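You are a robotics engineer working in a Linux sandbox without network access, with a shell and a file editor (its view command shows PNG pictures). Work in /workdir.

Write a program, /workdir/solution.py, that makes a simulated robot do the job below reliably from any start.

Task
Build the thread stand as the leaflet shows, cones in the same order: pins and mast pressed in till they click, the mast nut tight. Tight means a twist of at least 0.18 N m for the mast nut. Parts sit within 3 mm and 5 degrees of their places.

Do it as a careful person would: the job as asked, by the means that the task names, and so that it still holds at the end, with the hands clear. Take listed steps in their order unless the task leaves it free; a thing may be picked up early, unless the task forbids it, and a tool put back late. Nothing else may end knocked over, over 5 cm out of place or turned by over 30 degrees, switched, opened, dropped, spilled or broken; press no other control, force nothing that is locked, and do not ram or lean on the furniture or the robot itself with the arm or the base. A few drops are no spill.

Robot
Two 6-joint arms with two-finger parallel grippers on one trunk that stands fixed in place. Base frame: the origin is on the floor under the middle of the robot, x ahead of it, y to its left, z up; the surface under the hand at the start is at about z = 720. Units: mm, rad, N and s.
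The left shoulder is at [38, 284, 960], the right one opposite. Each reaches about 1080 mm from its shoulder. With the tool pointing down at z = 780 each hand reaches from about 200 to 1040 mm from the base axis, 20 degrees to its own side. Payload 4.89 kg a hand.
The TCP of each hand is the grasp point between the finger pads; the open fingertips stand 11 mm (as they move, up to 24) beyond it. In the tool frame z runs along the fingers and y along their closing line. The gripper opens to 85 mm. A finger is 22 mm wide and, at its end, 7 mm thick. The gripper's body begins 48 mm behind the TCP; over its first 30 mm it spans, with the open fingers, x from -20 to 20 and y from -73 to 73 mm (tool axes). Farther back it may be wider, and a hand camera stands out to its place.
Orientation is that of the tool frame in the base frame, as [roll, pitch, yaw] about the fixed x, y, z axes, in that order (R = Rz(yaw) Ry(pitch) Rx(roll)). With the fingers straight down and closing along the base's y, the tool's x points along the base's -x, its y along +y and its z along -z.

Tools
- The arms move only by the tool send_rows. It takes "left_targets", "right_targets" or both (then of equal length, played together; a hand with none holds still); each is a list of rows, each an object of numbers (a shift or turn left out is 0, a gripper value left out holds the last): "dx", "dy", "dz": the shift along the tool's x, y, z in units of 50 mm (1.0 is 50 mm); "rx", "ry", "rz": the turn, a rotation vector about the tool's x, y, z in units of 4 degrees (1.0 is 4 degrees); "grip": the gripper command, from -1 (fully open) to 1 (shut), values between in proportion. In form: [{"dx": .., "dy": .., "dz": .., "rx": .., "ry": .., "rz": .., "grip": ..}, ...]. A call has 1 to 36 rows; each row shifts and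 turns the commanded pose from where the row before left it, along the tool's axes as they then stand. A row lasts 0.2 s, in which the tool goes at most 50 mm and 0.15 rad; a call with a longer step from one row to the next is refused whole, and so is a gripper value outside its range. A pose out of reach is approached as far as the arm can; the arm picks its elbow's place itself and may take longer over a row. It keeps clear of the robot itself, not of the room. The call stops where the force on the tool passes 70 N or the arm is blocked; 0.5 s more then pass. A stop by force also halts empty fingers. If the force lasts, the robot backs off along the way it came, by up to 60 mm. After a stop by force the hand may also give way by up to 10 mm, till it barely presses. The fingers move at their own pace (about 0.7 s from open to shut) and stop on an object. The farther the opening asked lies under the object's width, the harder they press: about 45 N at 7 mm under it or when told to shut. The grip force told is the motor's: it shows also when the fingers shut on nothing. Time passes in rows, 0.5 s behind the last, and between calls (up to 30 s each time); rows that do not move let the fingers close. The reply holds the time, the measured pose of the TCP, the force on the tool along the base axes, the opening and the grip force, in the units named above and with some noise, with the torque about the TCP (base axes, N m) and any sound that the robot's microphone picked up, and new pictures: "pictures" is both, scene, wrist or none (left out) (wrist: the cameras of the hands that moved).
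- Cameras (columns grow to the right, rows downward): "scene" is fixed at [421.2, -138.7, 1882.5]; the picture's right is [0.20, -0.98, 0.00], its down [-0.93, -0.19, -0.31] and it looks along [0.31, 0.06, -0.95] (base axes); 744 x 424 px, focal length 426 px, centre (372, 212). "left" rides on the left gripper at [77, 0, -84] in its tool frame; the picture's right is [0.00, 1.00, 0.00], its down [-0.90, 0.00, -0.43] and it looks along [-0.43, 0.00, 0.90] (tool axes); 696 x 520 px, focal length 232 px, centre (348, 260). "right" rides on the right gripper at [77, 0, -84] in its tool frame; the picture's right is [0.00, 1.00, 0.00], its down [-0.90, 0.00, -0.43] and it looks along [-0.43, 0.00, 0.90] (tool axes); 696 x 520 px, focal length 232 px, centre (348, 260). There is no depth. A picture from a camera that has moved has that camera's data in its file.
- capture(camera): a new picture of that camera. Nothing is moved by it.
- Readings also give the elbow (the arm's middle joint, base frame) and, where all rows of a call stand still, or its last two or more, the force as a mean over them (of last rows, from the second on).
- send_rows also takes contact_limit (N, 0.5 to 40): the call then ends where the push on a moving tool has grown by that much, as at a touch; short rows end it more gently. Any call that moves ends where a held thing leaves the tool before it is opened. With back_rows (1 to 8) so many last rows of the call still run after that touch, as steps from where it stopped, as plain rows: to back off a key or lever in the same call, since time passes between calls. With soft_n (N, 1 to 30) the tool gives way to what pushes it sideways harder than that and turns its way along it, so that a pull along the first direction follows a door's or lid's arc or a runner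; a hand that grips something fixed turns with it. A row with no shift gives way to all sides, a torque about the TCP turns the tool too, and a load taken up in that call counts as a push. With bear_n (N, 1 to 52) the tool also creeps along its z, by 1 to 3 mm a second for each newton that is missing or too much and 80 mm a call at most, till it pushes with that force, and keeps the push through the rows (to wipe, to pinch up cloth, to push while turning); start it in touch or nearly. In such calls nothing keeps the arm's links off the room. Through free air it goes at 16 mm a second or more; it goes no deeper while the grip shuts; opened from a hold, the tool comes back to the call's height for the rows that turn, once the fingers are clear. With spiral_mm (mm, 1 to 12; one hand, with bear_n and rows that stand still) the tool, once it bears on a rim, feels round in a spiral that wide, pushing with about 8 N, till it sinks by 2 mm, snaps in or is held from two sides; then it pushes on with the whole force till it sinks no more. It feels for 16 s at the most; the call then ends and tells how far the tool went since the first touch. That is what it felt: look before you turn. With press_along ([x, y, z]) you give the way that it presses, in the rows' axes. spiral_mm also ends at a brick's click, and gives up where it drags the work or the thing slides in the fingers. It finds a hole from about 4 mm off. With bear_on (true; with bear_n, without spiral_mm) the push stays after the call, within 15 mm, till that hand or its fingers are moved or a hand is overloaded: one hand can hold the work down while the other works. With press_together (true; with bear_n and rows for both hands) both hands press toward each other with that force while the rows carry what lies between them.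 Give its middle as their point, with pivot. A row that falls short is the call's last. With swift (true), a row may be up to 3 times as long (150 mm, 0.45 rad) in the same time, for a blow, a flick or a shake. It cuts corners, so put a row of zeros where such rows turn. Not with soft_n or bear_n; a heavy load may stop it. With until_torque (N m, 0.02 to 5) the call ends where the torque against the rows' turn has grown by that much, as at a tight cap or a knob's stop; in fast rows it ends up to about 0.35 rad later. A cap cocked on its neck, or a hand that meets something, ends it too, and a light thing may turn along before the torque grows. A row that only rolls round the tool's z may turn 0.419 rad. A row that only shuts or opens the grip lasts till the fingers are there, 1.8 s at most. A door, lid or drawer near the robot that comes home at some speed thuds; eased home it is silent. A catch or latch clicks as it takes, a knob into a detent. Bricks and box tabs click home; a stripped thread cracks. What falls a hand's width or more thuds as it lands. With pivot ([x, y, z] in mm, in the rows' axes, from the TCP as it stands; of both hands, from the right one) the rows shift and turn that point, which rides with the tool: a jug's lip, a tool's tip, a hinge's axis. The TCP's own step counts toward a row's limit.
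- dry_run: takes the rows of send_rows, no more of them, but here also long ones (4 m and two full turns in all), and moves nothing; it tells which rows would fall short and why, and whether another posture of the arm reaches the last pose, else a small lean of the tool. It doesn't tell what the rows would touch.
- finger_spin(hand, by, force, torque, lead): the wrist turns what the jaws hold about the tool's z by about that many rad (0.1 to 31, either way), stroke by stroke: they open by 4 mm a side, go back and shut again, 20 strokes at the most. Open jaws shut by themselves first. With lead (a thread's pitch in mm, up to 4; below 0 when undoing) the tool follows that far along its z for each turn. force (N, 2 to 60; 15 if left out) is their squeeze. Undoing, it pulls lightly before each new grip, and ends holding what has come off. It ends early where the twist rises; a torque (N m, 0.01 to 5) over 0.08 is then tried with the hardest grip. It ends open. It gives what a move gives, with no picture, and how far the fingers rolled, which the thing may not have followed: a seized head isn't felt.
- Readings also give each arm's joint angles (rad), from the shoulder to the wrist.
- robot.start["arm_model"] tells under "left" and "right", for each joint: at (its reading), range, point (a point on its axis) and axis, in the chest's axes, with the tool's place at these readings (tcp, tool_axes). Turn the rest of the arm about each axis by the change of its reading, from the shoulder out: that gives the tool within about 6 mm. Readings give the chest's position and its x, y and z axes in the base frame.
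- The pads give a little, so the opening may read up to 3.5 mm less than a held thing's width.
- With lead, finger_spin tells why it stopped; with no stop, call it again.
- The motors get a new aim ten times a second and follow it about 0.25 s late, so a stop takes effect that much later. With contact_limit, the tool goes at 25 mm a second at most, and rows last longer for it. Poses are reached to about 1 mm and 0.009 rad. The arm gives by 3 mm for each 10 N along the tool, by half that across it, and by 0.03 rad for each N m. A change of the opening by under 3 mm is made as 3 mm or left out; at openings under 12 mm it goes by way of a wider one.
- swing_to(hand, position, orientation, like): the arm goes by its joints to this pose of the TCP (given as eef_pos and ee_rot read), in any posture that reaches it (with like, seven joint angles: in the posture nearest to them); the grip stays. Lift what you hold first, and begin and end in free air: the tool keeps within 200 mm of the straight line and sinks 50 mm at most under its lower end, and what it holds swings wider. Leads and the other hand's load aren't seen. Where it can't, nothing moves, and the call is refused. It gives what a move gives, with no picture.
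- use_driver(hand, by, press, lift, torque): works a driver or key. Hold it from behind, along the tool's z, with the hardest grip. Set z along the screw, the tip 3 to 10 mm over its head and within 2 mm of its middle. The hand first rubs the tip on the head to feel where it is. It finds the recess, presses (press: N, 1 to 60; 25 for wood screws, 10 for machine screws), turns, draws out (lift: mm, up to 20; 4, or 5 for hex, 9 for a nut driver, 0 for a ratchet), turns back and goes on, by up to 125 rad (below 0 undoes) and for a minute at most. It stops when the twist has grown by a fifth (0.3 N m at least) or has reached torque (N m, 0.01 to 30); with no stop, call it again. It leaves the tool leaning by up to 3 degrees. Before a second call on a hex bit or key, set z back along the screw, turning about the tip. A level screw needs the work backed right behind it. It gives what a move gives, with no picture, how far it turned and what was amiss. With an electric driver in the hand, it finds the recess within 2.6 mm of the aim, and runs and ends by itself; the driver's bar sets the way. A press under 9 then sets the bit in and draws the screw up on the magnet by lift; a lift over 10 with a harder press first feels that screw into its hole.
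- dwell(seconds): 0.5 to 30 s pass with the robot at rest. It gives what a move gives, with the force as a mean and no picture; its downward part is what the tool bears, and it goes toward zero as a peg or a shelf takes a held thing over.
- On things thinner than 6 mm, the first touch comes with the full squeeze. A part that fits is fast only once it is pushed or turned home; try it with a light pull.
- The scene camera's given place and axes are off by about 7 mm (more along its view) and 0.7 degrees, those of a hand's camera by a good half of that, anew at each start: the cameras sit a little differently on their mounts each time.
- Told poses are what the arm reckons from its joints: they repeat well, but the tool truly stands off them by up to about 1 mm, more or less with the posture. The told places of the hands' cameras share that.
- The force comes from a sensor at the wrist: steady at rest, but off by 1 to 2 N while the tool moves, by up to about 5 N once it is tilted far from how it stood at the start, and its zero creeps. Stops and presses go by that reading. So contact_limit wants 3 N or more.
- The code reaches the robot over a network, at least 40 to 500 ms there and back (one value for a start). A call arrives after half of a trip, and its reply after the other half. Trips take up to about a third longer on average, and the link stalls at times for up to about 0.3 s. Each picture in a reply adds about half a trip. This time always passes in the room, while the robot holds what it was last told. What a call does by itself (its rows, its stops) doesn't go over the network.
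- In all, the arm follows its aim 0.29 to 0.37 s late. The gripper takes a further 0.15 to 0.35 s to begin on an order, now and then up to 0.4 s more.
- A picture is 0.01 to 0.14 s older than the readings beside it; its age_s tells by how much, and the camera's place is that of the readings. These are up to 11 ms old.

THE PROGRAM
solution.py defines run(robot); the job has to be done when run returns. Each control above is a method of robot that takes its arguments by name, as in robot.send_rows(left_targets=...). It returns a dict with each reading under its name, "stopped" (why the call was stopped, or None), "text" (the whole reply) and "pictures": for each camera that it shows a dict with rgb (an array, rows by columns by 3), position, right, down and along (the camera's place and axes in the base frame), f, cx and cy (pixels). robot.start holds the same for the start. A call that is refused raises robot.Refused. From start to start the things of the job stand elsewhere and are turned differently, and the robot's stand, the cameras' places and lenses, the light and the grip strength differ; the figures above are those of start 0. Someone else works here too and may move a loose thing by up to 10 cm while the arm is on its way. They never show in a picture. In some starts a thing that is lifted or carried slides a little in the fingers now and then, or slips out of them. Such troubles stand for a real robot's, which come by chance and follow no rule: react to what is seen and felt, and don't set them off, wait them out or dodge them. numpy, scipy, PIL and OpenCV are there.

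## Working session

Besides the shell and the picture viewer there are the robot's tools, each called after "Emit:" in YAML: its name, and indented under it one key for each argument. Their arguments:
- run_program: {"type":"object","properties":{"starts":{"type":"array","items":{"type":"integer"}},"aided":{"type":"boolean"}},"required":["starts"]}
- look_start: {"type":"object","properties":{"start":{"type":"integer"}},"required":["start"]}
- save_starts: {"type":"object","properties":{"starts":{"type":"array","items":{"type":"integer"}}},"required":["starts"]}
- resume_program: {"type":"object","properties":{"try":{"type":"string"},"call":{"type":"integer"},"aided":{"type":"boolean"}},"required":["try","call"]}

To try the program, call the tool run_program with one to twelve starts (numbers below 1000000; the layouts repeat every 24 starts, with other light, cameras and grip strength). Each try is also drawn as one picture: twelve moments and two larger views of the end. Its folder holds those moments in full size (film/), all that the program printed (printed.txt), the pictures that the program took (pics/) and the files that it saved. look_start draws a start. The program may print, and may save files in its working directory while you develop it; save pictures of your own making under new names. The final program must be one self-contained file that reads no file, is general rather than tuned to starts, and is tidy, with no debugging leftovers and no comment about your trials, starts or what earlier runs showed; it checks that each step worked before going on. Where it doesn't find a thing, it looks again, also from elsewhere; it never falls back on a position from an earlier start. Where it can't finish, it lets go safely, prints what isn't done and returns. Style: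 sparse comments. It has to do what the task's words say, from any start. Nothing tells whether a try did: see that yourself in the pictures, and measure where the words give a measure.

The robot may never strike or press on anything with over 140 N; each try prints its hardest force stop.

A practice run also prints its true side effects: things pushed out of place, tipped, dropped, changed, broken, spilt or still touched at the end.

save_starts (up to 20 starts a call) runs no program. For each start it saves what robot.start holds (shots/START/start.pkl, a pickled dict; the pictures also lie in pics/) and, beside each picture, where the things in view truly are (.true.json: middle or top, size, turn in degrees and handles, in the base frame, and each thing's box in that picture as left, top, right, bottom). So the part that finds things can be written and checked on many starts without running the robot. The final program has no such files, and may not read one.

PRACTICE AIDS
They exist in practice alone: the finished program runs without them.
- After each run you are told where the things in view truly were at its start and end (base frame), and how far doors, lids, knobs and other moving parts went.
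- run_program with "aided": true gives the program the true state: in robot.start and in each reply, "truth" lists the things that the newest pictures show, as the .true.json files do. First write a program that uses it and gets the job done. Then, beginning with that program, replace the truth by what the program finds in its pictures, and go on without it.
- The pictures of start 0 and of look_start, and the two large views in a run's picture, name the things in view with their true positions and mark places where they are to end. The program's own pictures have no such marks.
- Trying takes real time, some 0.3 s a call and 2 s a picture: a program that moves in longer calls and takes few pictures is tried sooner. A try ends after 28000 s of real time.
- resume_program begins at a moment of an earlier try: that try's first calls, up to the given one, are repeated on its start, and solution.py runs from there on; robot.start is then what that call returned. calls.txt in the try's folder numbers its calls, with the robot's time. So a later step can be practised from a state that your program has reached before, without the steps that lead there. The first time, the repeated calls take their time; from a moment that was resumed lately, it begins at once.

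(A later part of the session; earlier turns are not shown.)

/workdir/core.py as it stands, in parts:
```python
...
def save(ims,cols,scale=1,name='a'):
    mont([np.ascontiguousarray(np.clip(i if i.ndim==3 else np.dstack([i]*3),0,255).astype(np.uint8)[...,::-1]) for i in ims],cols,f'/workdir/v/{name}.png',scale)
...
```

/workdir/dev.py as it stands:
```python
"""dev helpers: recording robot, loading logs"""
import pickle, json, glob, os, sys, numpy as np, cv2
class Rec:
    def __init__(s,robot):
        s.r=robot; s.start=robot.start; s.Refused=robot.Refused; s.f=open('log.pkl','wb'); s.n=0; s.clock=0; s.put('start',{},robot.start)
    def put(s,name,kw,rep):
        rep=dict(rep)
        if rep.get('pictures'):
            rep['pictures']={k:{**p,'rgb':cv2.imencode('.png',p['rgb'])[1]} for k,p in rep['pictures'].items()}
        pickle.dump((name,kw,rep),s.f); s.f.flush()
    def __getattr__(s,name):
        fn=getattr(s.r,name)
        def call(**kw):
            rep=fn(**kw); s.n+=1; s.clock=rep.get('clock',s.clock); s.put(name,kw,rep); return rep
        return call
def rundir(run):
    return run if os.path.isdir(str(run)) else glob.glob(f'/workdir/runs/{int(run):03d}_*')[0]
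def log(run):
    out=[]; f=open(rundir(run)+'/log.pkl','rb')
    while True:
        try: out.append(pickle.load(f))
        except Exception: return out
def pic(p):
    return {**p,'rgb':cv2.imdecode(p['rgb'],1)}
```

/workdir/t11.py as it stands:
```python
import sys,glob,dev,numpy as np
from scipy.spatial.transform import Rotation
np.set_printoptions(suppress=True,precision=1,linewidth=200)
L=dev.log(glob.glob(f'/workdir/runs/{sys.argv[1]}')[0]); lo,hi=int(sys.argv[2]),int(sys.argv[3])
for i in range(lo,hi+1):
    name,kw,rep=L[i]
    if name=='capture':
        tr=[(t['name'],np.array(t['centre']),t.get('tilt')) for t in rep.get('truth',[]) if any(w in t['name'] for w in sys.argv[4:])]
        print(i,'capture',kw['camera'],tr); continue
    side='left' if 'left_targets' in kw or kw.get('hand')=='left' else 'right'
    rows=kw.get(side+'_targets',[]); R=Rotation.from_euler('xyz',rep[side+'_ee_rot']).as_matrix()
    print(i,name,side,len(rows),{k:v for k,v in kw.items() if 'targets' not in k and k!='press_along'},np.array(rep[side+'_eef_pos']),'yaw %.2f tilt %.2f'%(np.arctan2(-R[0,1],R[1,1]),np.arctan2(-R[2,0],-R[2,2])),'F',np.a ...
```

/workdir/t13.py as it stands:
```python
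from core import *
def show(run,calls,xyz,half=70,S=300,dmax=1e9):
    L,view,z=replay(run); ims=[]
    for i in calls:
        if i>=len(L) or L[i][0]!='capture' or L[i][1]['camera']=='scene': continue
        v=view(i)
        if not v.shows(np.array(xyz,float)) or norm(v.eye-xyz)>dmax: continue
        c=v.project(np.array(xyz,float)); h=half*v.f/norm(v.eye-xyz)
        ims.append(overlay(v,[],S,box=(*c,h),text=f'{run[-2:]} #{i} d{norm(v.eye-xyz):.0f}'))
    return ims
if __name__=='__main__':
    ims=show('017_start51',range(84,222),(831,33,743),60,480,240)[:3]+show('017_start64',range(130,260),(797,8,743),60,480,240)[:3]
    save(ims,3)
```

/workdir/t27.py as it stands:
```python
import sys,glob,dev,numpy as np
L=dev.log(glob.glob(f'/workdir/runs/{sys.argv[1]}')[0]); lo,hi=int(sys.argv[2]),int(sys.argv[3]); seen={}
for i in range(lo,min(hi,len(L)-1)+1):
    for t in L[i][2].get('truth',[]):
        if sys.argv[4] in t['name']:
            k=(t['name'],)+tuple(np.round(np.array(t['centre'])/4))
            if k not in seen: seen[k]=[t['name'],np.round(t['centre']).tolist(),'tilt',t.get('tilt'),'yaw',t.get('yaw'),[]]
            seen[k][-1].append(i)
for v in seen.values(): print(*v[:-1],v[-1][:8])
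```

```bash
cd /workdir; cat t28.py; for s in 124 130; do echo "== $s"; grep -v -e stock -e guesses -e locate -e "reach " runs/024_start$s/notes.txt | cut -c1-170 | awk '!/no free way/ || c++<2' | tail -22; done
```

```text
import sys,glob,re
for d in sorted(glob.glob(f'/workdir/runs/{sys.argv[1]}*'),key=lambda d:int(d.split('start')[-1])):
    if len(sys.argv)>2 and d.split('start')[-1] not in sys.argv[2:]: continue
    print('==',d.split('/')[-1]); last=None
    for l in open(d+'/notes.txt'):
        w=l.split(); k=w[2] if len(w)>2 else ''
        if k not in('INJECT','LOST','TROUBLE','recognised','aside','make','pruned','tight','drag','stop','shove') or 'slipped out' in l: continue
        if k=='LOST' and last=='INJECT' or k=='stop' and 'left the tool' in l: continue
        last=k; l=re.sub(r'\s+',' ',l.strip()); l=re.sub(r'(\d{2,})\.\d*',r'\1',l).replace('[ ','[').replace(' ]',']').replace('recognised','rec').replace('TROUBLE the','!!').replace(' False','')
        if k=='aside': l=l[:l.index(']')+12]
        print(' ',re.sub(r' t\d+','',l,count=1)[:110])
== 124
202 t364 grasp pin 9.90 44.90 [0.1 0.  0.4]
212 t381 lower [-0.1 -0.3  4.6] [ 1.1  1.3 -3.6] False
213 t384 push [783.3 138.7 796.9] [0.7 1.8 1.1] True
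215 t386 ==== pin 1.52 0.83 right [ 921.  -376.6  800.7   -1.     0.3] [792.1  77.6 800.7  -0.5   0.3]
224 t401 grasp pin 9.90 44.70 [0.6 0.6 1.3]
226 t406 stop stopped in row 14 (right hand): the held thing left the tool; the commanded pose is now th [ 907.5 -147.7  843.9] [0.5 0.3 0.7]
227 t407 LOST pin [ 909.5 -151.2  768.4] 0.00 36.00 None
228 t409 TROUBLE the pin slipped out of the fingers
277 t498 recognised pin [ 938.  -202.1  724.9] [-0.98, 0.21, -0.0] 0.76 0.80 False
277 t498 ==== pin 6.94 5.76 right [ 898.7 -191.   747.8    2.7   -0.4] [790.6  60.2 811.9   1.2   1.2]
287 t512 grasp pin 9.90 44.90 [2.  2.8 2.7]
288 t513 INJECT pin [ 933.6 -164.4  755.8]
292 t520 LOST pin [ 920.3 -150.6  774.5] 15.50 0.00 None
293 t522 TROUBLE the pin slipped out of the fingers
342 t615 recognised pin [ 898.7 -122.4  724.9] [0.74, -0.68, 0.0] 0.78 0.88 False
342 t615 ==== pin 6.76 3.46 right [ 911.6 -140.7  747.8    1.9    0.4] [780.3  79.1 793.9   2.9  -1.2]
352 t630 grasp pin 9.90 44.60 [ 0.2 -0.9  2.1]
358 t641 lower [-0.2 -0.5  4.5] [ 0.8  1.  -2.4] False
359 t644 push [774.9  82.  793.7] [0.9 1.3 2.6] True
361 t646 ==== pad 1.12 4.23 right [ 732.4 -309.6  755.    -0.     0. ] [ 797.5 -113.5  759.     0.2    0. ]
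361 t646 TROUBLE the right arm has no free way to where it is needed
361 t646 TROUBLE the right arm has no free way to where it is needed
== 130
287 t497 push [734.6 -39.4 814.8] [0.7 0.5 2.8] False
289 t500 lower [-4.3  0.2 14.2] [1.  0.  2.3] False
290 t502 push [725.8 -38.6 813.8] [0.8 0.2 2. ] False
292 t504 lower [ 7.2  5.7 13.2] [0.6 0.3 1.4] False
293 t506 push [737.4 -34.5 812.5] [1.1 0.5 2.2] False
295 t509 lower [-7.  -4.9 11.8] [0.4 0.  1.5] False
296 t511 push [723.6 -45.2 810.4] [1.  1.6 2.1] False
297 t512 TROUBLE the pin stuck 10 mm over its place
303 t519 lower [-0.1  0.2  9.4] [0.8 0.7 1.1] False
304 t521 push [ 725.  -139.2  807.7] [0.4 0.2 1.4] False
306 t524 lower [2.8 0.1 5.4] [0.5 0.3 1. ] False
307 t526 stop stopped in row 10 (right hand): the held thing left the tool; the commanded pose is now th [ 725.6 -139.3  788.8] [-0.1  0.4  1.8]
308 t528 LOST pin [ 746.  -135.7  714.3] 0.00 37.30 None
309 t530 TROUBLE the pin slipped out of the fingers
357 t613 recognised pin [ 746.5 -139.4  742.5] [0.96, 0.28, -0.0] 0.66 1.21 False
357 t613 ==== pin 6.73 3.35 right [ 767.6 -130.7  765.3   -2.6    0.4] [ 731.3 -129.1  793.5    2.7   -1.2]
368 t635 grasp pin 9.50 45.80 [-1.6  0.2  0.9]
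376 t658 lower [-0.5  0.1  1.1] [0.8 0.8 0.4] False
377 t660 push [ 725.4 -124.3  789.4] [1.7 0.8 1.9] True
379 t662 ==== pin 1.50 0.83 right [ 885.2 -386.2  800.3   -1.     0.3] [742.8 -21.5 800.3  -0.7   0.3]
379 t662 TROUBLE the right arm has no free way to where it is needed
379 t662 TROUBLE the right arm has no free way to where it is needed
```

```bash
cd /workdir; grep -v -e stock -e guesses -e "reach " runs/024_start130/notes.txt | cut -c1-150 | awk '$1>=150 && $1<=297' | head -60; python t27.py 024_start130 150 310 "spool pin" | cut -c1-120 | tail -32
```

```text
153 t265 recognised pin [755.8  21.6 743.4] [-0.43, 0.9, 0.02] 0.60 1.19 False
153 t265 ==== pin 5.82 1.77 right [744.2  45.9 764.5   2.   -0.7] [734.2  49.1 797.7   0.4   0.9]
158 t280 locate pin [-2.   4.7  0. ] 0.00 0.56
160 t282 locate pin [0.2 0.6 0. ] 2.14 0.60
164 t288 grasp pin 10.10 45.40 [-0.2  0.6  0.8]
167 t294 locate base [-1.8  0.2  0. ] -0.47 0.72
172 t300 lower [-0.5  0.3 10.5] [ 0.8  0.6 -0.4] False
173 t303 push [725.4  46.6 803.1] [1.1 0.9 2.5] True
175 t305 ==== pin 1.05 0.10 right [ 891.6 -343.7  798.    -1.     0. ] [ 743.9 -135.9  798.     1.     0. ]
178 t311 locate rack [-0.7  0.1  0. ] 0.46 0.92
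180 t312 locate rack [-0.5 -0.3  0. ] -0.01 0.89
184 t319 grasp pin 10.10 45.90 [-0.1  0.2  0.2]
185 t320 INJECT pin [ 830.4 -258.3  769.9]
189 t327 LOST pin [ 812.2 -234.8  769.5] 15.70 0.00 None
190 t328 TROUBLE the pin slipped out of the fingers
238 t415 recognised pin [ 838.3 -208.   724.5] [-0.14, -0.99, -0.0] 0.64 1.09 False
238 t415 ==== pin 10.96 1.44 right [ 826.  -233.2  744.7   -2.2   -0.9] [738.5 -32.7 799.3   0.7   0.7]
242 t427 locate pin [-0.3  1.2  0. ] 1.55 0.83
244 t429 locate pin [-0.5 -5.7  0. ] 0.68 0.82
248 t436 grasp pin 10.10 45.80 [0.8 0.5 6. ]
252 t446 locate base [-0.7  0.6  0. ] -0.61 0.65
259 t454 lower [-0.  -0.1 16.7] [ 0.3 -0.3  2.8] False
260 t455 push [730.5 -39.2 816.7] [ 0.6 -0.1  3. ] False
262 t458 lower [ 3.   1.8 16.8] [ 0.  -0.2  2. ] False
263 t460 push [732.8 -37.4 816.7] [0.9 0.1 2.7] False
265 t463 lower [-2.  -2.3 16.6] [0.7 0.2 2.5] False
266 t464 push [728.3 -41.5 816.4] [0.6 0.4 2.7] False
268 t467 lower [-2.6  2.5 16.5] [0.7 0.6 2.2] False
269 t469 push [728.1 -36.5 816.5] [0.9 0.5 2.7] False
271 t472 lower [ 1.2 -2.3 16.4] [0.7 0.4 1.7] False
272 t473 push [731.3 -42.  816.2] [0.4 0.1 3.7] False
274 t476 lower [ 5.   5.1 14.6] [0.3 0.3 0.8] False
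275 t478 push [736.1 -34.9 809.4] [0.6 0.2 2.4] False
277 t481 lower [-4.5 -4.  15.9] [0.5 0.1 1.8] False
278 t483 push [725.2 -43.1 815.7] [0.6 0.4 2.3] False
280 t486 lower [ 0.1  4.2 15.4] [1.1 0.4 2.9] False
281 t488 push [730.2 -35.3 815.5] [0.1 0.6 2.7] False
283 t490 lower [ 0.3 -3.7 15.3] [0.7 0.8 1.9] False
284 t492 push [730.6 -43.1 815. ] [1.  0.  3.5] False
286 t495 lower [ 4.4 -0.3 15.1] [0.4 0.5 1.8] False
287 t497 push [734.6 -39.4 814.8] [0.7 0.5 2.8] False
289 t500 lower [-4.3  0.2 14.2] [1.  0.  2.3] False
290 t502 push [725.8 -38.6 813.8] [0.8 0.2 2. ] False
292 t504 lower [ 7.2  5.7 13.2] [0.6 0.3 1.4] False
293 t506 push [737.4 -34.5 812.5] [1.1 0.5 2.2] False
295 t509 lower [-7.  -4.9 11.8] [0.4 0.  1.5] False
296 t511 push [723.6 -45.2 810.4] [1.  1.6 2.1] False
297 t512 TROUBLE the pin stuck 10 mm over its place
spool pin [890.0, -344.0, 771.0] tilt 0 yaw -1.0 [183, 184]
spool pin [890.0, -345.0, 815.0] tilt 0 yaw -1.0 [185]
spool pin [841.0, -207.0, 725.0] tilt 90 yaw -7.0 [186, 187, 188, 189, 190, 191, 192, 193]
spool pin [844.0, -209.0, 725.0] tilt 90 yaw -29.0 [247, 248]
spool pin [845.0, -209.0, 767.0] tilt 90 yaw -30.0 [249]
spool pin [725.0, -38.0, 810.0] tilt 176 yaw 87.0 [250]
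spool pin [747.0, -27.0, 810.0] tilt 176 yaw 88.0 [251, 252, 253]
spool pin [748.0, -26.0, 783.0] tilt 176 yaw 88.0 [254, 255, 256, 257, 259, 260, 292, 293]
spool pin [748.0, -27.0, 783.0] tilt 176 yaw 88.0 [258, 286, 287]
spool pin [749.0, -24.0, 798.0] tilt 176 yaw 89.0 [261, 273, 291]
spool pin [750.0, -25.0, 783.0] tilt 176 yaw 89.0 [262, 263, 274]
spool pin [744.0, -29.0, 799.0] tilt 176 yaw 90.0 [264, 270]
spool pin [744.0, -29.0, 783.0] tilt 176 yaw 91.0 [265, 266, 271, 272]
spool pin [742.0, -24.0, 799.0] tilt 175 yaw 92.0 [267, 279]
spool pin [743.0, -24.0, 783.0] tilt 175 yaw 93.0 [268, 269, 280, 281]
spool pin [751.0, -22.0, 776.0] tilt 174 yaw 98.0 [275]
spool pin [740.0, -31.0, 800.0] tilt 174 yaw 97.0 [276]
spool pin [740.0, -31.0, 783.0] tilt 174 yaw 97.0 [277, 278]
spool pin [745.0, -31.0, 799.0] tilt 172 yaw 98.0 [282]
spool pin [744.0, -31.0, 783.0] tilt 171 yaw 98.0 [283, 284]
spool pin [747.0, -28.0, 800.0] tilt 169 yaw 98.0 [285]
spool pin [738.0, -29.0, 800.0] tilt 167 yaw 98.0 [288]
spool pin [738.0, -28.0, 782.0] tilt 166 yaw 98.0 [289, 290]
spool pin [733.0, -35.0, 802.0] tilt 161 yaw 100.0 [294]
spool pin [733.0, -35.0, 781.0] tilt 159 yaw 100.0 [295, 296]
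spool pin [732.0, -36.0, 813.0] tilt 156 yaw 100.0 [297]
spool pin [736.0, -137.0, 814.0] tilt 155 yaw 69.0 [298, 299, 300]
spool pin [736.0, -136.0, 787.0] tilt 155 yaw 69.0 [301, 302]
spool pin [736.0, -136.0, 780.0] tilt 153 yaw 69.0 [303, 304]
spool pin [737.0, -137.0, 795.0] tilt 149 yaw 71.0 [305]
spool pin [736.0, -137.0, 778.0] tilt 146 yaw 72.0 [306]
spool pin [747.0, -139.0, 743.0] tilt 90 yaw 108.0 [307, 308, 309, 310]
```

```bash
cd /workdir; python t11.py 024_start130 247 251; python t11.py 024_start130 377 380; python t11.py 024_start124 359 362;  python t28.py '024' 120 122 123 | cut -c1-100 | awk '!(/nut|mast/ && /rec/ && c[$3]++>14)' | head -120
```

```text
247 send_rows right 1 {} [ 826.5 -238.2  745.8] yaw -2.17 tilt -0.87 F [0.5 0.5 5.9] w 10.1 46.2  []
248 dwell right 0 {'seconds': 0.5} [ 826.5 -238.2  745.8] yaw -2.17 tilt -0.87 F [0.8 0.5 6. ] w 10.1 45.8  []
249 send_rows right 1 {} [ 826.3 -238.5  787.5] yaw -2.17 tilt -0.86 F [0.6 0.3 0.9] w 10.1 45.3  []
250 send_rows right 36 {} [707.  -51.3 843.7] yaw 0.73 tilt 0.69 F [0.1 0.4 0.6] w 10.1 45.9  []
251 send_rows right 1 {} [729.4 -40.4 844. ] yaw 0.73 tilt 0.69 F [0.1 0.1 0.9] w 10.1 46.6  []
377 send_rows right 11 {'contact_limit': 20} [ 725.4 -124.3  789.4] yaw 2.69 tilt -1.16 F [1.7 0.8 1.9] w 9.5 46.2 ight hand): the force on the tool changed by as much as was  ['heard: snap']
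378 send_rows right 1 {} [ 725.2 -124.3  788.4] yaw 2.70 tilt -1.16 F [0.1 0.5 2.2] w 21.6 0.0  []
379 send_rows right 1 {} [ 700.7 -113.3  801.3] yaw 2.70 tilt -1.16 F [0.2 0.9 2.3] w 21.6 0.1  []
380 capture scene []
359 send_rows right 11 {'contact_limit': 20} [774.9  82.  793.7] yaw 2.90 tilt -1.17 F [0.9 1.3 2.6] w 9.9 44.9 ight hand): the force on the tool changed by as much as was  ['heard: snap']
360 send_rows right 1 {} [774.3  81.9 792.6] yaw 2.89 tilt -1.16 F [0.5 1.3 1.4] w 21.7 0.1  []
361 send_rows right 1 {} [747.8  88.2 805. ] yaw 2.90 tilt -1.16 F [0.7 1.3 1.4] w 21.7 0.1  []
362 capture scene []
== 024_start120
  101 INJECT pin [831 -38 770]
  155 rec pin [927 -340 771] [0.0, 0.0, 1.0] 0.02 0.94 True
  164 rec pin [955 -318 765] [-0.03, 1.0, -0.0] 0.14 0.87
  174 rec pin [835 -28 743] [0.95, -0.3, -0.0] 0.67 0.76
  174 aside pin [496 35 725] 8.45 left 
  220 INJECT pin [858 -258 770]
  275 rec pin [929 -385 771] [0.0, 0.0, 1.0] 0.05 0.88 True
  284 rec pin [817 -241 743] [-0.33, 0.94, -0.0] 0.61 0.82
  339 !! pin stuck -24 mm over its place
  339 tight route -99 [781 42 819 -2.6 -1.] [784 -2.3 840 2. -1.]
  339 TROUBLE something is in the way of the left arm
  381 pruned pin [910 310 725] 0.03
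  390 rec pin [813 -242 743] [-0.22, 0.98, -0.0] 0.57 0.63
  400 rec pin [876 315 725] [0.97, 0.26, 0.0] -0.12 0.10
  411 rec pin [927 -340 771] [0.0, 0.0, 1.0] 0.04 0.02 True
  435 LOST pin [800 54 729] 0.00 40 None
  484 rec pin [886 -83 725] [0.91, 0.41, -0.0] 0.50 0.96
  494 rec pin [929 -386 771] [0.0, 0.0, 1.0] 0.04 0.00 True
  504 rec pin [927 -341 771] [0.0, 0.0, 1.0] 0.01 -0.02 True
  504 aside pin [526 135 725] 20 right [
  513 !! hand met something on its way to the pin
  552 make room holder
  552 aside holder [586 40 720] 1.00 right
  567 aside pin [571 -220 725] 5.46 right
  613 INJECT pin [590 -17 755]
  657 pruned holder [604 -104 720] 0.10
  667 rec pin [604 -87 725] [-0.71, 0.7, -0.0] 0.75 1.68
  677 rec holder [622 -186 739] [0.0, 0.0, 1.0] 0.66 2.37
  937 INJECT mast [867 -128 769]
  992 rec mast [973 -107 727] [0.99, 0.16, 0.02] 0.67 2.04
  992 shove mast inf None None None
  992 !! mast is out of reach
  1041 rec mast [972 -108 727] [0.99, 0.16, 0.02] 0.68 1.95
  1041 shove mast inf None None None
  1041 !! mast is out of reach
  1089 rec mast [972 -108 727] [0.99, 0.16, 0.02] 0.66 1.86
  1089 shove mast inf None None None
  1089 !! mast is out of reach
  1138 rec mast [972 -108 727] [0.99, 0.16, 0.02] 0.67 1.92
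  1138 shove mast inf None None None
  1138 !! mast is out of reach
  1187 rec mast [972 -108 727] [0.99, 0.16, 0.02] 0.70 1.99
  1187 shove mast inf None None None
  1187 !! mast is out of reach
  1236 rec mast [972 -108 726] [0.99, 0.16, 0.02] 0.65 2.04
  1236 shove mast inf None None None
  1236 !! mast is out of reach
  1285 rec mast [972 -108 726] [0.99, 0.16, 0.02] 0.65 1.95
== 024_start122
  68 aside nut [566 40 719] 0.01 right
  79 INJECT nut [569 28 757]
  132 rec nut [562 6.1 727] [0.0, 0.0, 1.0] 0.77 1.98
  181 INJECT pin [857 44 769]
  236 rec pin [939 114 724] [0.48, -0.88, -0.0] 0.74 1.13
  236 aside pin [592 220 724] 5.82 left 
  288 LOST pin [639 144 759] 0.00 30 None
  338 rec pin [592 187 725] [0.76, -0.65, 0.01] 0.69 1.55
  612 INJECT mast [880 -95 750]
  667 rec mast [820 118 752] [-0.01, 1.0, 0.02] 0.23 1.23
  678 rec mast [823 2. 752] [-0.05, -1.0, 0.02] 0.20 1.19
  688 rec mast [821 69 749] [-0.09, 1.0, 0.0] 0.28 1.16
  688 shove mast inf left [804 206 774 0.1 -0.3] [18 -191 0.]
  688 !! mast is out of reach
  735 rec mast [826 13 744] [-0.03, 1.0, 0.03] 0.33 0.83
  744 rec mast [814 136 749] [-0.14, 0.99, 0.05] 0.24 0.69
  753 rec mast [829 -30 749] [0.0, -1.0, 0.0] 0.33 0.68
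  788 rec mast [987 -213 731] [0.07, 1.0, 0.02] 0.20 1.19
  798 rec mast [971 -333 749] [0.0, 0.98, 0.21] 0.22 1.15
  808 !! mast was not found
  944 !! fingers did not close on the mast
  1069 !! mast was not found
== 024_start123
  319 INJECT blue cone [753 430 765]
  373 rec blue cone [751 452 777] [0.0, 0.0, 1.0] 0.87 2.15
  494 INJECT guide [687 -75 807]
  549 rec guide [692 -72 742] [0.0, 0.0, 1.0] 0.99 2.45
  591 INJECT nut [618 -109 800]
  645 rec nut [640 -116 725] [-0.08, 0.07, 0.99] 0.56 2.22
  667 !! nut is not home
  726 !! nut is not home
  787 !! nut is not home
  851 !! nut is not home
  919 !! nut is not home
  978 !! nut is not home
  1029 !! fingers did not close on the nut
```

```bash
cd /workdir; grep -v -e stock -e guesses runs/024_start123/notes.txt | cut -c1-170 | awk '$1>=645 && $1<=790'; python t27.py 024_start123 590 1029 "nut" | cut -c1-120 | head -30
```

```text
645 t1213 recognised nut [ 640.9 -116.6  725.6] [-0.08, 0.07, 0.99] 0.56 2.22 False
645 t1213 ==== nut 0.18 0.14 right [ 639.4 -117.   745.6    0.1    0.1] [796.1 -81.2 990.3  -1.    0. ]
650 t1229 locate nut [ 0.3 -0.5  0. ] 0.00 0.80
652 t1231 locate nut [-0.1  0.2  0. ] 0.00 0.78
654 t1236 reach nut right [ 639.6 -117.4  745.6    0.1    0.1] [ 1.7 -0.4 -0.8] False [-0.2  0.  -0.8]
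656 t1239 grasp nut 28.10 46.20 [-0.3  0.1 -0.5]
659 t1245 locate base [ 0.3 -0.   0. ] 0.17 0.97
659 t1245 under guide [-0.2  1.6  0. ] 0.87
663 t1251 lower [-0.3  2.  10.3] [-0.4  0.2  0.4] False
664 t1271 spin [796.1 -80.9 999.7] 1.06 1.05 the grip shut on nothing None
665 t1309 spin [ 795.6  -80.  1005.4] 2.99 8.20 it has come off its thread and is still held None
667 t1312 TROUBLE the nut is not home
706 t1379 ==== nut 0.14 2.14 right [796.2 -81.2 990.3  -1.    0. ] [796.2 -81.2 990.3  -1.    0. ]
710 t1387 locate base [ 0.2 -0.2  0. ] -0.12 0.97
712 t1388 locate base [0.1 0.2 0. ] 0.19 0.97
714 t1393 reach nut right [796.5 -81.2 990.3  -1.    0. ] [-0.4  0.4  0.7] False [-0.1 -0.7  0.6]
716 t1396 grasp nut 28.10 45.90 [1.3 0.4 1.2]
719 t1398 locate base [-0.2  0.   0. ] -0.10 0.97
719 t1398 under guide [0.1 1.5 0. ] 0.88
722 t1402 lower [ 0.3  2.1 11.9] [-0.2 -0.1  1.4] False
723 t1423 spin [ 796.3  -79.6 1000.2] 1.06 1.05 the grip shut on nothing None
724 t1447 spin [ 796.6  -79.6 1005.9] 2.98 5.06 the grip shut on nothing None
726 t1450 TROUBLE the nut is not home
765 t1514 ==== nut 0.14 2.14 right [796.2 -81.3 990.3  -1.    0. ] [796.2 -81.3 990.3  -1.    0. ]
769 t1521 locate base [ 0.3 -0.1  0. ] -0.20 0.94
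771 t1523 locate base [0.1 0.1 0. ] 0.06 0.97
773 t1527 reach nut right [796.6 -81.2 990.3  -1.    0. ] [-0.8 -0.1  0.2] False [0.2 0.2 0.6]
775 t1530 grasp nut 27.70 45.70 [1.7 0.2 0.6]
778 t1533 locate base [0.  0.1 0. ] 0.02 0.97
778 t1533 under guide [0.1 1.5 0. ] 0.86
783 t1539 lower [ 0.4  1.9 11.6] [0.4 0.5 1.4] False
784 t1560 spin [ 796.8  -80.2 1000.3] 1.07 1.05 the grip shut on nothing None
785 t1582 spin [ 797.   -80.3 1002.8] -0.16 1.92 the grip shut on nothing None
787 t1585 TROUBLE the nut is not home
```

```bash
cd /workdir; python t28.py '024' 126 128 | cut -c1-100 | awk '!(/nut|mast/ && /rec/ && c[$3]++>24)' | head -90
```

```text
== 024_start126
  138 LOST pin [780 -115 770] 0.00 30 None
  187 rec pin [830 -108 725] [0.39, 0.92, 0.0] 0.71 1.16
  328 LOST holder [615 327 765] 10 0.00 None
  378 rec holder [645 365 740] [0.0, 0.0, 1.0] 0.91 2.49
  530 INJECT mast [863 -422 782]
  584 rec mast [811 -340 731] [0.08, -1.0, 0.01] 0.57 1.52
  584 aside mast [684 260 725] 14 right [
  612 INJECT mast [588 11 763]
  665 rec mast [517 99 727] [0.73, -0.69, 0.02] 0.62 1.95
  729 INJECT nut [760 -40 985]
  782 rec nut [912 -65 727] [0.0, 0.0, 1.0] 0.49 1.86
  782 aside nut [507 40 720] 5.52 right
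  825 !! nut is not home
  885 !! nut is not home
  936 !! fingers did not close on the nut
  984 rec nut [747 -30 971] [0.0, 0.0, 1.0] 0.24 0.31 True
  1013 rec nut [1034 -69 727] [0.0, 0.0, 1.0] 0.65 1.42
  1013 shove nut inf None None None
  1013 !! nut is out of reach
  1054 rec nut [1035 -69 727] [0.0, 0.0, 1.0] 0.61 1.29
  1054 shove nut inf None None None
  1054 !! nut is out of reach
  1095 rec nut [1035 -69 727] [0.0, 0.0, 1.0] 0.61 0.82
== 024_start128
  98 INJECT pin [771 -13 770]
  151 rec pin [879 -311 771] [0.0, 0.0, 1.0] 0.05 0.77 True
  160 rec pin [878 -356 771] [0.0, 0.0, 1.0] 0.12 0.73 True
  170 rec pin [737 -26 743] [0.88, -0.48, -0.0] 0.59 0.59
  498 INJECT mast [834 -180 767]
  552 rec mast [875 -140 729] [0.64, 0.77, 0.01] 0.69 1.74
  552 aside mast [466 -128 725] 9.73 right
  632 INJECT nut [695 -100 961]
  680 tight route -4.22 [626 -65 813 2. -0.] [638 -31 881 3.1 0.]
  683 tight route -9.24 [638 -31 813 3.1 -0.] [783 -141 1023 0.4 -0.3]
  683 TROUBLE something is in the way of the right arm
  683 tight route -4.22 [638 -31 813 3.1 -0.] [480 -600 1090 0. 0.]
  724 tight route -4.00 [625 -65 813 2. -0.] [637 -32 881 3.1 0.]
  727 tight route -9.39 [638 -31 813 3.1 -0.] [782 -142 1023 0.4 -0.3]
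  727 TROUBLE something is in the way of the right arm
  727 tight route -4.00 [638 -31 813 3.1 -0.] [480 -600 1090 0. 0.]
  768 tight route -3.87 [624 -66 813 2. -0.] [637 -31 881 3.1 0.]
  771 tight route -9.64 [637 -31 814 3.1 -0.] [782 -142 1023 0.4 -0.3]
  771 TROUBLE something is in the way of the right arm
  771 tight route -3.87 [637 -31 814 3.1 -0.] [480 -600 1090 0. 0.]
  812 tight route -3.54 [625 -66 814 2. -0.] [637 -31 881 3.1 0.]
  815 tight route -10 [637 -32 814 3.1 -0.] [782 -142 1023 0.4 -0.3]
  815 TROUBLE something is in the way of the right arm
  815 tight route -3.54 [637 -32 814 3.1 -0.] [480 -600 1090 0. 0.]
  856 tight route -3.90 [626 -65 814 2. -0.] [637 -31 881 3.1 0.]
  859 tight route -9.54 [637 -32 813 3.1 -0.] [782 -141 1023 0.4 -0.3]
  859 TROUBLE something is in the way of the right arm
  859 tight route -3.90 [637 -32 813 3.1 -0.] [480 -600 1090 0. 0.]
  900 tight route -3.95 [626 -66 813 2. -0.] [637 -31 881 3.1 0.]
  903 tight route -9.41 [638 -31 813 3.1 -0.] [782 -141 1023 0.4 -0.3]
  903 TROUBLE something is in the way of the right arm
  903 tight route -3.95 [638 -31 813 3.1 -0.] [480 -600 1090 0. 0.]
  944 tight route -3.61 [624 -67 814 2. -0.] [637 -31 881 3.1 0.]
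  947 tight route -9.77 [637 -32 813 3.1 -0.] [782 -141 1023 0.4 -0.3]
  947 TROUBLE something is in the way of the right arm
  947 tight route -3.61 [637 -32 813 3.1 -0.] [480 -600 1090 0. 0.]
  988 tight route -4.26 [626 -67 813 2. -0.] [638 -31 881 3.1 0.]
  991 tight route -9.21 [638 -33 813 3.1 0.] [782 -141 1023 0.4 -0.3]
  991 TROUBLE something is in the way of the right arm
  991 tight route -4.26 [638 -33 813 3.1 0.] [480 -600 1090 0. 0.]
  1032 tight route -3.48 [624 -67 814 2. -0.] [637 -31 881 3.1 0.]
  1035 tight route -9.79 [637 -31 814 3.1 -0.] [782 -141 1023 0.4 -0.3]
  1035 TROUBLE something is in the way of the right arm
  1035 tight route -3.48 [637 -31 814 3.1 -0.] [480 -600 1090 0. 0.]
  1076 tight route -3.55 [624 -68 813 2. -0.] [637 -31 881 3.1 0.]
  1079 tight route -9.86 [637 -32 814 3.1 -0.] [782 -141 1023 0.4 -0.3]
  1079 TROUBLE something is in the way of the right arm
  1079 tight route -3.55 [637 -32 814 3.1 -0.] [480 -600 1090 0. 0.]
  1120 tight route -5.65 [626 -68 809 2. -0.] [639 -32 1021 3.1 0.]
  1123 tight route -8.00 [639 -35 810 3.1 -0.] [784 -142 1023 0.4 -0.3]
  1123 TROUBLE something is in the way of the right arm
  1123 tight route -5.65 [639 -35 810 3.1 -0.] [480 -600 1090 0. 0.]
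  1164 tight route -3.75 [624 -68 814 2. -0.] [637 -31 881 3.1 0.]
  1167 tight route -9.72 [637 -32 813 3.1 0.] [782 -141 1023 0.4 -0.3]
  1167 TROUBLE something is in the way of the right arm
  1167 tight route -3.75 [637 -32 813 3.1 0.] [480 -600 1090 0. 0.]
  1208 tight route -3.89 [624 -67 813 2. -0.] [637 -31 881 3.1 0.]
  1211 tight route -9.60 [638 -32 814 3.1 0.] [782 -141 1023 0.4 -0.3]
  1211 TROUBLE something is in the way of the right arm
  1211 tight route -3.89 [638 -32 814 3.1 0.] [480 -600 1090 0. 0.]
  1253 tight route -3.78 [624 -68 814 2. -0.] [637 -31 881 3.1 0.]
  1256 tight route -9.59 [637 -32 814 3.1 0.] [782 -141 1023 0.4 -0.3]
  1256 TROUBLE something is in the way of the right arm
```

```bash
cd /workdir; for s in 121 125 127 129 131 126; do echo $s; grep -e "INJECT nut" -e "grasp nut" -e "reach nut" -e "spin" -e "under guide" -e "recognised nut" runs/024_start$s/notes.txt | cut -c1-150 | head -12; grep -A1 "under guide" runs/024_start$s/notes.txt | grep lower | head -2; done; python - <<'E'
import dev
L=dev.log('/workdir/runs/024_start123')
for i in (663,664,665,723):
    print(i,L[i][0],{k:v for k,v in L[i][1].items() if 'targets' not in k},L[i][2]['right_grip_width'],L[i][2]['right_gripper_force'],L[i][2].get('strokes'),L[i][2]['stopped'])
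print(L[664][2]['text'][:1500])
E
```

```text
121
692 t1409 reach nut right [ 538.5 -371.9  746.8   -0.1    0. ] [-2.1 -0.   0.3] False [-0.8 -0.8  0.8]
694 t1412 grasp nut 27.80 39.10 [-0.7 -0.8  0.8]
695 t1413 INJECT nut [ 595.5 -294.4  763.4]
749 t1511 recognised nut [ 576.8 -320.5  727.3] [0.0, 0.0, 1.0] 0.85 1.85 False
757 t1528 reach nut right [ 576.6 -320.6  746.8   -0.     0. ] [-0.8 -0.7  0.4] False [-0.4 -1.4  0.6]
759 t1531 grasp nut 27.40 38.70 [-0.2 -1.6  0.5]
762 t1538 under guide [-0.1  1.1  0. ] 0.81
766 t1596 spin [746.2 -79.9 994.5] -0.43 12.01 None None
767 t1651 spin [747.3 -80.2 993. ] 0.14 24.02 None None
768 t1708 spin [746.9 -80.1 990.8] 0.71 36.02 None None
769 t1724 spin [746.9 -80.3 990.8] -1.09 37.38 the twist at the wrist rose to the torque asked for None
765 t1543 lower [0.2 1.4 5.7] [ 0.5 -1.2  1.9] False
125
931 t1996 reach nut right [ 824.2 -387.3  747.1   -0.6    0. ] [ 0.8 -0.3  0.7] False [ 0.2  0.  -0.1]
933 t1999 grasp nut 28.10 40.00 [0.4 0.  0.2]
936 t2008 under guide [ 0.6 -0.2  0. ] 0.97
941 t2057 spin [796.5  19.6 995.9] -2.24 12.01 None None
942 t2110 spin [797.   20.6 994.5] -1.67 24.02 None None
943 t2163 spin [797.4  20.4 992.4] -1.10 36.02 None None
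944 t2189 spin [797.2  20.1 992.4] 0.93 38.01 the twist at the wrist rose to the torque asked for None
940 t2014 lower [0.3 0.3 5.7] [1.  0.7 1.4] False
127
771 t1380 reach nut right [ 799.  -403.2  747.1   -0.2    0. ] [-0.1 -1.5  0.6] False [ 0.  -0.8  0.7]
773 t1383 grasp nut 27.50 47.00 [-0.3 -0.8  1. ]
776 t1391 under guide [-0.6 -1.5  0. ] 0.92
780 t1439 spin [747.2  70.2 995.4] -2.16 12.01 None None
781 t1491 spin [746.5  69.7 993.9] -1.59 24.02 None None
782 t1543 spin [746.7  69.9 992.6] -1.02 36.02 None None
783 t1566 spin [747.2  70.2 992.6] 0.53 37.42 the twist at the wrist rose to the torque asked for None
779 t1395 lower [-0.7 -1.3  5.8] [-0.1 -0.2  0.6] False
129
77 t154 reach nut left [843.4  51.3 747.1  -0.2   0. ] [ 0.1  0.3 -0.8] False [0.7 0.3 0.4]
79 t157 grasp nut 28.00 45.60 [0.6 0.3 0.5]
846 t1614 reach nut left [475.2 -91.  747.1  -0.7   0. ] [-0.9  0.2  0.7] False [ 0.6 -0.2  1.1]
848 t1616 grasp nut 28.00 46.30 [ 0.7 -0.3  1.2]
851 t1624 under guide [-0.1  0.5  0. ] 1.00
855 t1671 spin [747.   69.9 994.9] -2.84 12.01 None None
856 t1724 spin [747.   70.2 993.4] -2.27 24.02 None None
857 t1776 spin [747.3  70.1 992.5] -1.70 36.02 None None
858 t1802 spin [747.1  69.9 992. ] 0.31 37.80 the twist at the wrist rose to the torque asked for None
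854 t1627 lower [0.8 1.3 5.6] [0.8 2.7 1. ] False
131
640 t1177 reach nut right [ 830.9 -579.1  747.3   -0.4    0. ] [-1.3  0.5 -0.2] False [-0.3  0.  -0.4]
642 t1180 grasp nut 28.10 41.40 [-0.2 -0.2 -0.7]
646 t1191 under guide [-0.3 -1.2  0. ] 0.91
650 t1238 spin [797.5 -30.1 994.8] -2.30 12.01 None None
651 t1291 spin [797.5 -31.1 992.9] -1.73 24.02 None None
652 t1344 spin [796.9 -30.2 990.9] -1.16 36.02 None None
653 t1370 spin [797.3 -30.2 990.9] 0.98 37.82 the twist at the wrist rose to the torque asked for None
649 t1195 lower [ 0.4 -0.9  5.6] [ 0.2  0.4 -0.8] False
126
726 t1520 reach nut right [ 803.  -519.6  747.    -0.3    0. ] [-0.2 -0.1  0.3] False [-0.3  0.5  1.8]
728 t1523 grasp nut 28.10 37.80 [-0.1  1.   2.1]
729 t1524 INJECT nut [760.6 -40.7 985.7]
782 t1643 recognised nut [912.  -65.3 727.6] [0.0, 0.0, 1.0] 0.49 1.86 False
790 t1667 reach nut right [908.4 -76.7 748.5  -1.9  -0.7] [-0.4 -0.8 -0.9] False [ 0.3 -0.7  2.6]
792 t1670 grasp nut 27.70 38.30 [ 0.  -0.7  3. ]
807 t1710 reach nut left [505.8  38.6 747.   -0.5   0. ] [ 0.2  0.4 -0.2] False [ 0.3 -0.5 -0.5]
809 t1714 grasp nut 27.10 37.80 [ 0.4 -0.6 -0.3]
812 t1720 under guide [-0.3  0.2  0. ] 0.90
817 t1779 spin [747.2 -30.7 990.8] -0.44 12.01 None None
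818 t1823 spin [747.5 -30.7 992.9] -3.02 24.02 None None
819 t1876 spin [747.5 -30.9 994.4] -2.45 36.02 None None
816 t1727 lower [ 0.1  0.4 -0.2] [0.1 0.  1.6] False
881 t2180 lower [ 0.7 -1.2 11.9] [ 0.1 -0.2  2.5] False
663 send_rows {'contact_limit': 5} 28.1 46.1 None stopped in row 1 (right hand): the force on the tool changed by as much as was asked; the commanded pose now lies on the row's line, as far along as the tool got
664 finger_spin {'hand': 'right', 'by': 12, 'force': 20, 'lead': 1.0, 'torque': 0.3} 17.6 45.7 1 the grip shut on nothing
665 finger_spin {'hand': 'right', 'by': -12, 'force': 20, 'lead': -1.0} 16.9 46.1 4 it has come off its thread and is still held
723 finger_spin {'hand': 'right', 'by': 12, 'force': 20, 'lead': 1.0, 'torque': 0.3} 16.9 45.3 1 the grip shut on nothing
clock: 1271.0
left_eef_pos: [489.2, 601.7, 1091.5]
left_ee_rot: [-3.14, -0.004, 3.128]
left_ft_force: [0.6, -0.8, -0.4]
left_mean force: [0.58, -0.85, -0.41]
left_wrist_torque: [0.14, 0.09, 0.01]
left_grip_width: 85.3
left_gripper_force: 0.1
left_joint angles: [-0.691, -0.098, 0.0, 1.794, 1.695, 1.573, -0.707]
left_elbow: [32.0, 387.9, 1383.1]
right_eef_pos: [796.1, -80.9, 999.7]
right_ee_rot: [-3.126, -0.001, -2.082]
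right_ft_force: [-0.1, 0.3, 0.0]
right_mean force: [0.01, 0.28, 0.87]
right_wrist_torque: [-0.02, -0.04, -0.01]
right_grip_width: 17.6
right_gripper_force: 45.7
right_joint angles: [0.269, 0.803, 0.0, 0.805, 1.618, 1.583, -0.791]
right_elbow: [353.0, -331.9, 1255.0]
chest position: [0.1, 0.0, 960.1]
chest axes: [[1.0, 0.0, 0.0], [0.0, 1.0, 0.0], [0.0, 0.0, 1.0]]
fingers rolled: 1.047
strokes: 1
stopped: the grip shut on nothing
```

```bash
cd /workdir; python - <<'E'
from t13 import *
ims=show('024_start123',[636,639,642,645,650,652],(640,-116,728),35,300)[-3:]+show('024_start123',[659],(796,-80,1000),70,300)+show('024_start123',[710,712,769,771],(797,-80,975),45,300)
save(ims,4)
E
```

```text
(no output)
```

View /workdir/v/a.png

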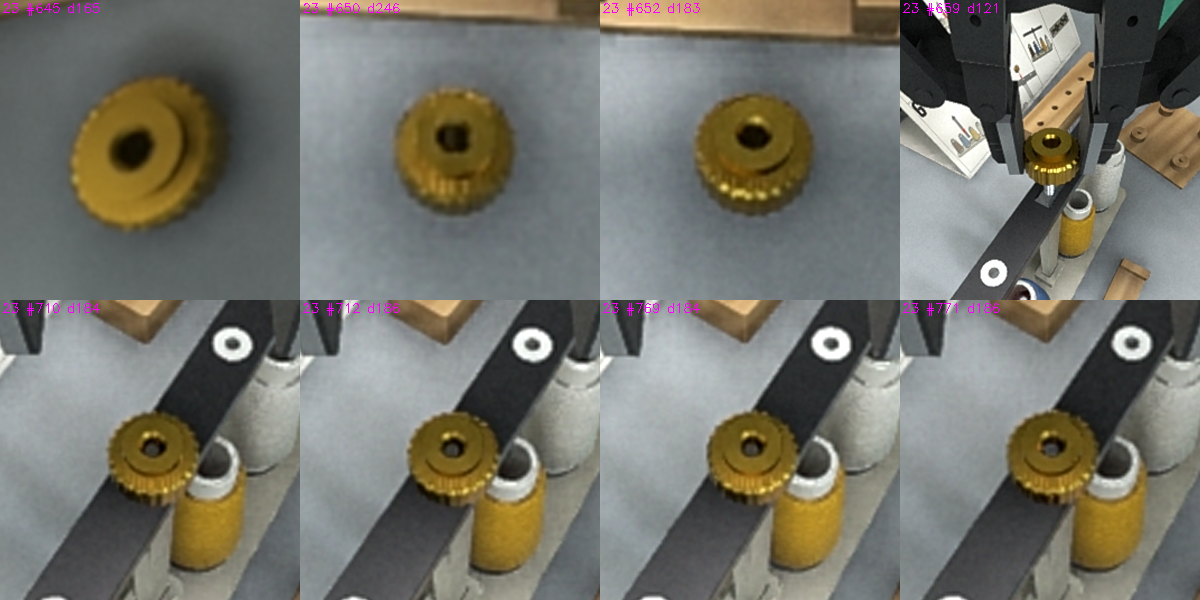

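```bash
cd /workdir; python - <<'E'
import glob,re
for b in ('017','019','020','024'):
    for d in sorted(glob.glob(f'/workdir/runs/{b}*'),key=lambda d:int(d.split('start')[-1])):
        ev=[]; last=''; grasps=0; tg=0
        for l in open(d+'/notes.txt'):
            w=l.split()
            if len(w)<3: continue
            if w[2]=='grasp': grasps+=1; tg=int(w[1][1:])
            if w[2]=='LOST' and last!='INJECT': ev.append(f"{w[3]}#{grasps}(+{int(w[1][1:])-tg}s)")
            if w[2] in('INJECT','LOST','grasp'): last=w[2]
        print(d[-12:],grasps,*ev)
E
```

```text
/017_start49 17
/017_start50 5
/017_start51 10 pin#2(+5s)
/017_start52 19
/017_start53 19
/017_start57 21 pin#2(+1s)
/017_start61 20 pin#2(+6s) mast#17(+1s)
/017_start64 12 pin#3(+5s) pad#5(+2s)
/017_start66 21 pad#10(+2s)
/017_start67 16
/017_start68 21 nut#1(+3s) nut#2(+3s) blue#18(+5s)
/017_start71 18
/019_start73 19
/019_start74 6 nut#1(+5s) pin#6(+6s)
/019_start77 13 pin#1(+3s) holder#13(+5s)
/019_start79 19
/019_start81 22 holder#12(+6s)
/019_start83 20
/019_start85 19
/019_start87 20
/019_start90 23 mast#18(+7s)
/019_start92 21
/019_start95 19 guide#2(+5s)
/019_start96 19
/020_start99 12 pin#2(+6s) pin#5(+3s)
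020_start100 23 pin#3(+6s)
020_start101 20
020_start102 9
020_start103 22 pin#1(+3s)
020_start104 23 brown#19(+3s) brown#20(+3s)
020_start106 24
020_start108 2
020_start110 13 pin#4(+3s)
020_start112 22 pin#1(+3s)
020_start113 28
020_start117 8
024_start120 25 pin#7(+23s)
024_start121 23
024_start122 22 pin#7(+7s)
024_start123 28
024_start124 7 pin#5(+6s)
024_start125 26 brown#18(+5s) guide#23(+2s)
024_start126 28 pin#4(+8s) holder#11(+6s)
024_start127 23 pad#7(+3s)
024_start128 22
024_start129 28
024_start130 6 pin#5(+92s)
024_start131 22
```

```bash
cd /workdir; grep -v -e stock -e guesses -e push runs/024_start120/notes.txt | cut -c1-140 | awk '$1>=284 && $1<=345 || $1>=411 && $1<=436'; python t27.py 024_start120 284 440 "spool pin" | cut -c1-100 | awk 'NR<14 || NR%3==0' | head -40
```

```text
284 t557 recognised pin [ 817.  -241.3  743.5] [-0.33, 0.94, -0.0] 0.61 0.82 False
284 t557 ==== pin 10.29 2.25 left [ 803.3 -221.   766.1   -0.7    0.6] [784.3  46.9 796.8  -2.6  -1. ]
289 t571 locate pin [3.6 2.1 0. ] 3.80 0.51
291 t572 locate pin [ 1.2 -1.7  0. ] 0.14 0.52
293 t577 reach pin left [ 805.7 -221.8  766.1   -0.7    0.6] [0.3 0.6 0.7] False [0.8 1.4 2.5]
295 t579 grasp pin 9.30 51.00 [ 2.4 -0.5  9. ]
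298 t588 locate base [-1.1 -3.1  0. ] 0.28 0.70
301 t593 lower [ 0.5 -0.  -1.8] [ 0.1 -0.6 -0.5] False
304 t599 lower [-2.1 -1.6 -1.9] [-0.3 -0.1 -0.7] False
307 t604 lower [ 2.8  1.9 -1.8] [ 0.2  0.4 -0.9] False
310 t610 lower [ 2.2 -2.1 -1.9] [ 0.2 -0.1 -0.4] False
313 t616 lower [-1.   2.8 -1.4] [ 0.4  0.2 -0.3] False
316 t622 lower [-3.7 -2.8 -1.4] [ 0.2 -0.4 -0.6] False
319 t627 lower [ 5.7  4.1 -1.3] [ 0.5  0.1 -0.5] False
322 t633 lower [ 0.  -3.4 -1.3] [-0.1 -0.3 -0.8] False
325 t639 lower [ 2.7  4.8 -1.8] [-0.1  0.  -0.8] False
328 t644 lower [-2.7  1.9 -2.1] [-0.2  0.1 -0.3] False
331 t650 lower [ 6.3  0.2 -1.4] [0.5 0.1 0. ] False
334 t656 lower [-5.5 -3.5 -1.5] [ 1.1  0.2 -0.7] False
337 t661 lower [ 9.7  6.2 -1.9] [ 0.1  0.1 -0.8] False
339 t665 TROUBLE the pin stuck -24 mm over its place
339 t665 tight route -99.00 [781.4  42.6 819.4  -2.6  -1. ] [784.4  -2.3 840.3   2.   -1. ]
339 t665 TROUBLE something is in the way of the left arm
341 t676 lower [ 2.6  0.7 10.7] [0.4 0.1 0.5] False
411 t810 recognised pin [ 927.9 -340.9  771.5] [0.0, 0.0, 1.0] 0.04 0.02 True
411 t810 ==== pin 10.49 2.08 right [ 802.5 -220.6  766.1    2.3   -0.6] [782.7  58.9 796.8  -0.3   1. ]
415 t816 locate pin [-2.4  5.4  0. ] -1.13 0.52
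417 t818 locate pin [ 1.5 -5.   0. ] -0.20 0.52
419 t823 reach pin right [ 802.4 -219.9  766.1    2.3   -0.6] [ 0.7 -0.1 -0.2] False [ 0.5 -0.7 -0.1]
421 t826 grasp pin 9.60 50.70 [ 0.9 -1.1  5. ]
424 t834 locate base [-0.9  0.9  0. ] -0.25 0.90
431 t843 lower [ 1.4 -0.1 13.1] [ 1.5  0.1 -0.2] False
434 t848 stop stopped in row 1 (right hand): the held thing left the tool; the commanded pose is now the [775.9  61.4 799.1] [ 1.4  0.  -1. 
435 t849 LOST pin [800.   54.9 729.1] 0.00 40.70 None
436 t851 TROUBLE the pin slipped out of the fingers
spool pin [797.0, -135.0, 771.0] tilt 0 yaw 72.0 [284, 285, 286, 287, 288, 289, 290, 291]
spool pin [496.0, -12.0, 725.0] tilt 90 yaw 0.0 [284, 285, 286, 287, 288, 289, 290, 291]
spool pin [797.0, -215.0, 771.0] tilt 1 yaw 60.0 [284, 285, 286, 287, 288, 289, 290, 291]
spool pin [797.0, -213.0, 810.0] tilt 2 yaw 60.0 [296]
spool pin [773.0, 39.0, 853.0] tilt 88 yaw -55.0 [297, 298]
spool pin [771.0, 35.0, 852.0] tilt 88 yaw -56.0 [299]
spool pin [771.0, 36.0, 826.0] tilt 88 yaw -56.0 [300]
spool pin [772.0, 36.0, 807.0] tilt 88 yaw -56.0 [301]
spool pin [771.0, 36.0, 784.0] tilt 88 yaw -56.0 [302]
spool pin [769.0, 35.0, 825.0] tilt 88 yaw -56.0 [303]
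spool pin [769.0, 34.0, 807.0] tilt 88 yaw -56.0 [304, 316, 334]
spool pin [769.0, 35.0, 784.0] tilt 88 yaw -56.0 [305]
spool pin [774.0, 38.0, 825.0] tilt 88 yaw -56.0 [306, 318, 324]
spool pin [774.0, 38.0, 784.0] tilt 88 yaw -56.0 [308, 320, 326]
spool pin [774.0, 34.0, 784.0] tilt 88 yaw -56.0 [311]
spool pin [770.0, 39.0, 785.0] tilt 88 yaw -56.0 [314, 329]
spool pin [771.0, 33.0, 785.0] tilt 88 yaw -56.0 [323]
spool pin [777.0, 36.0, 785.0] tilt 88 yaw -56.0 [332]
spool pin [781.0, 42.0, 807.0] tilt 88 yaw -56.0 [337]
spool pin [831.0, 311.0, 776.0] tilt 2 yaw 100.0 [340]
```

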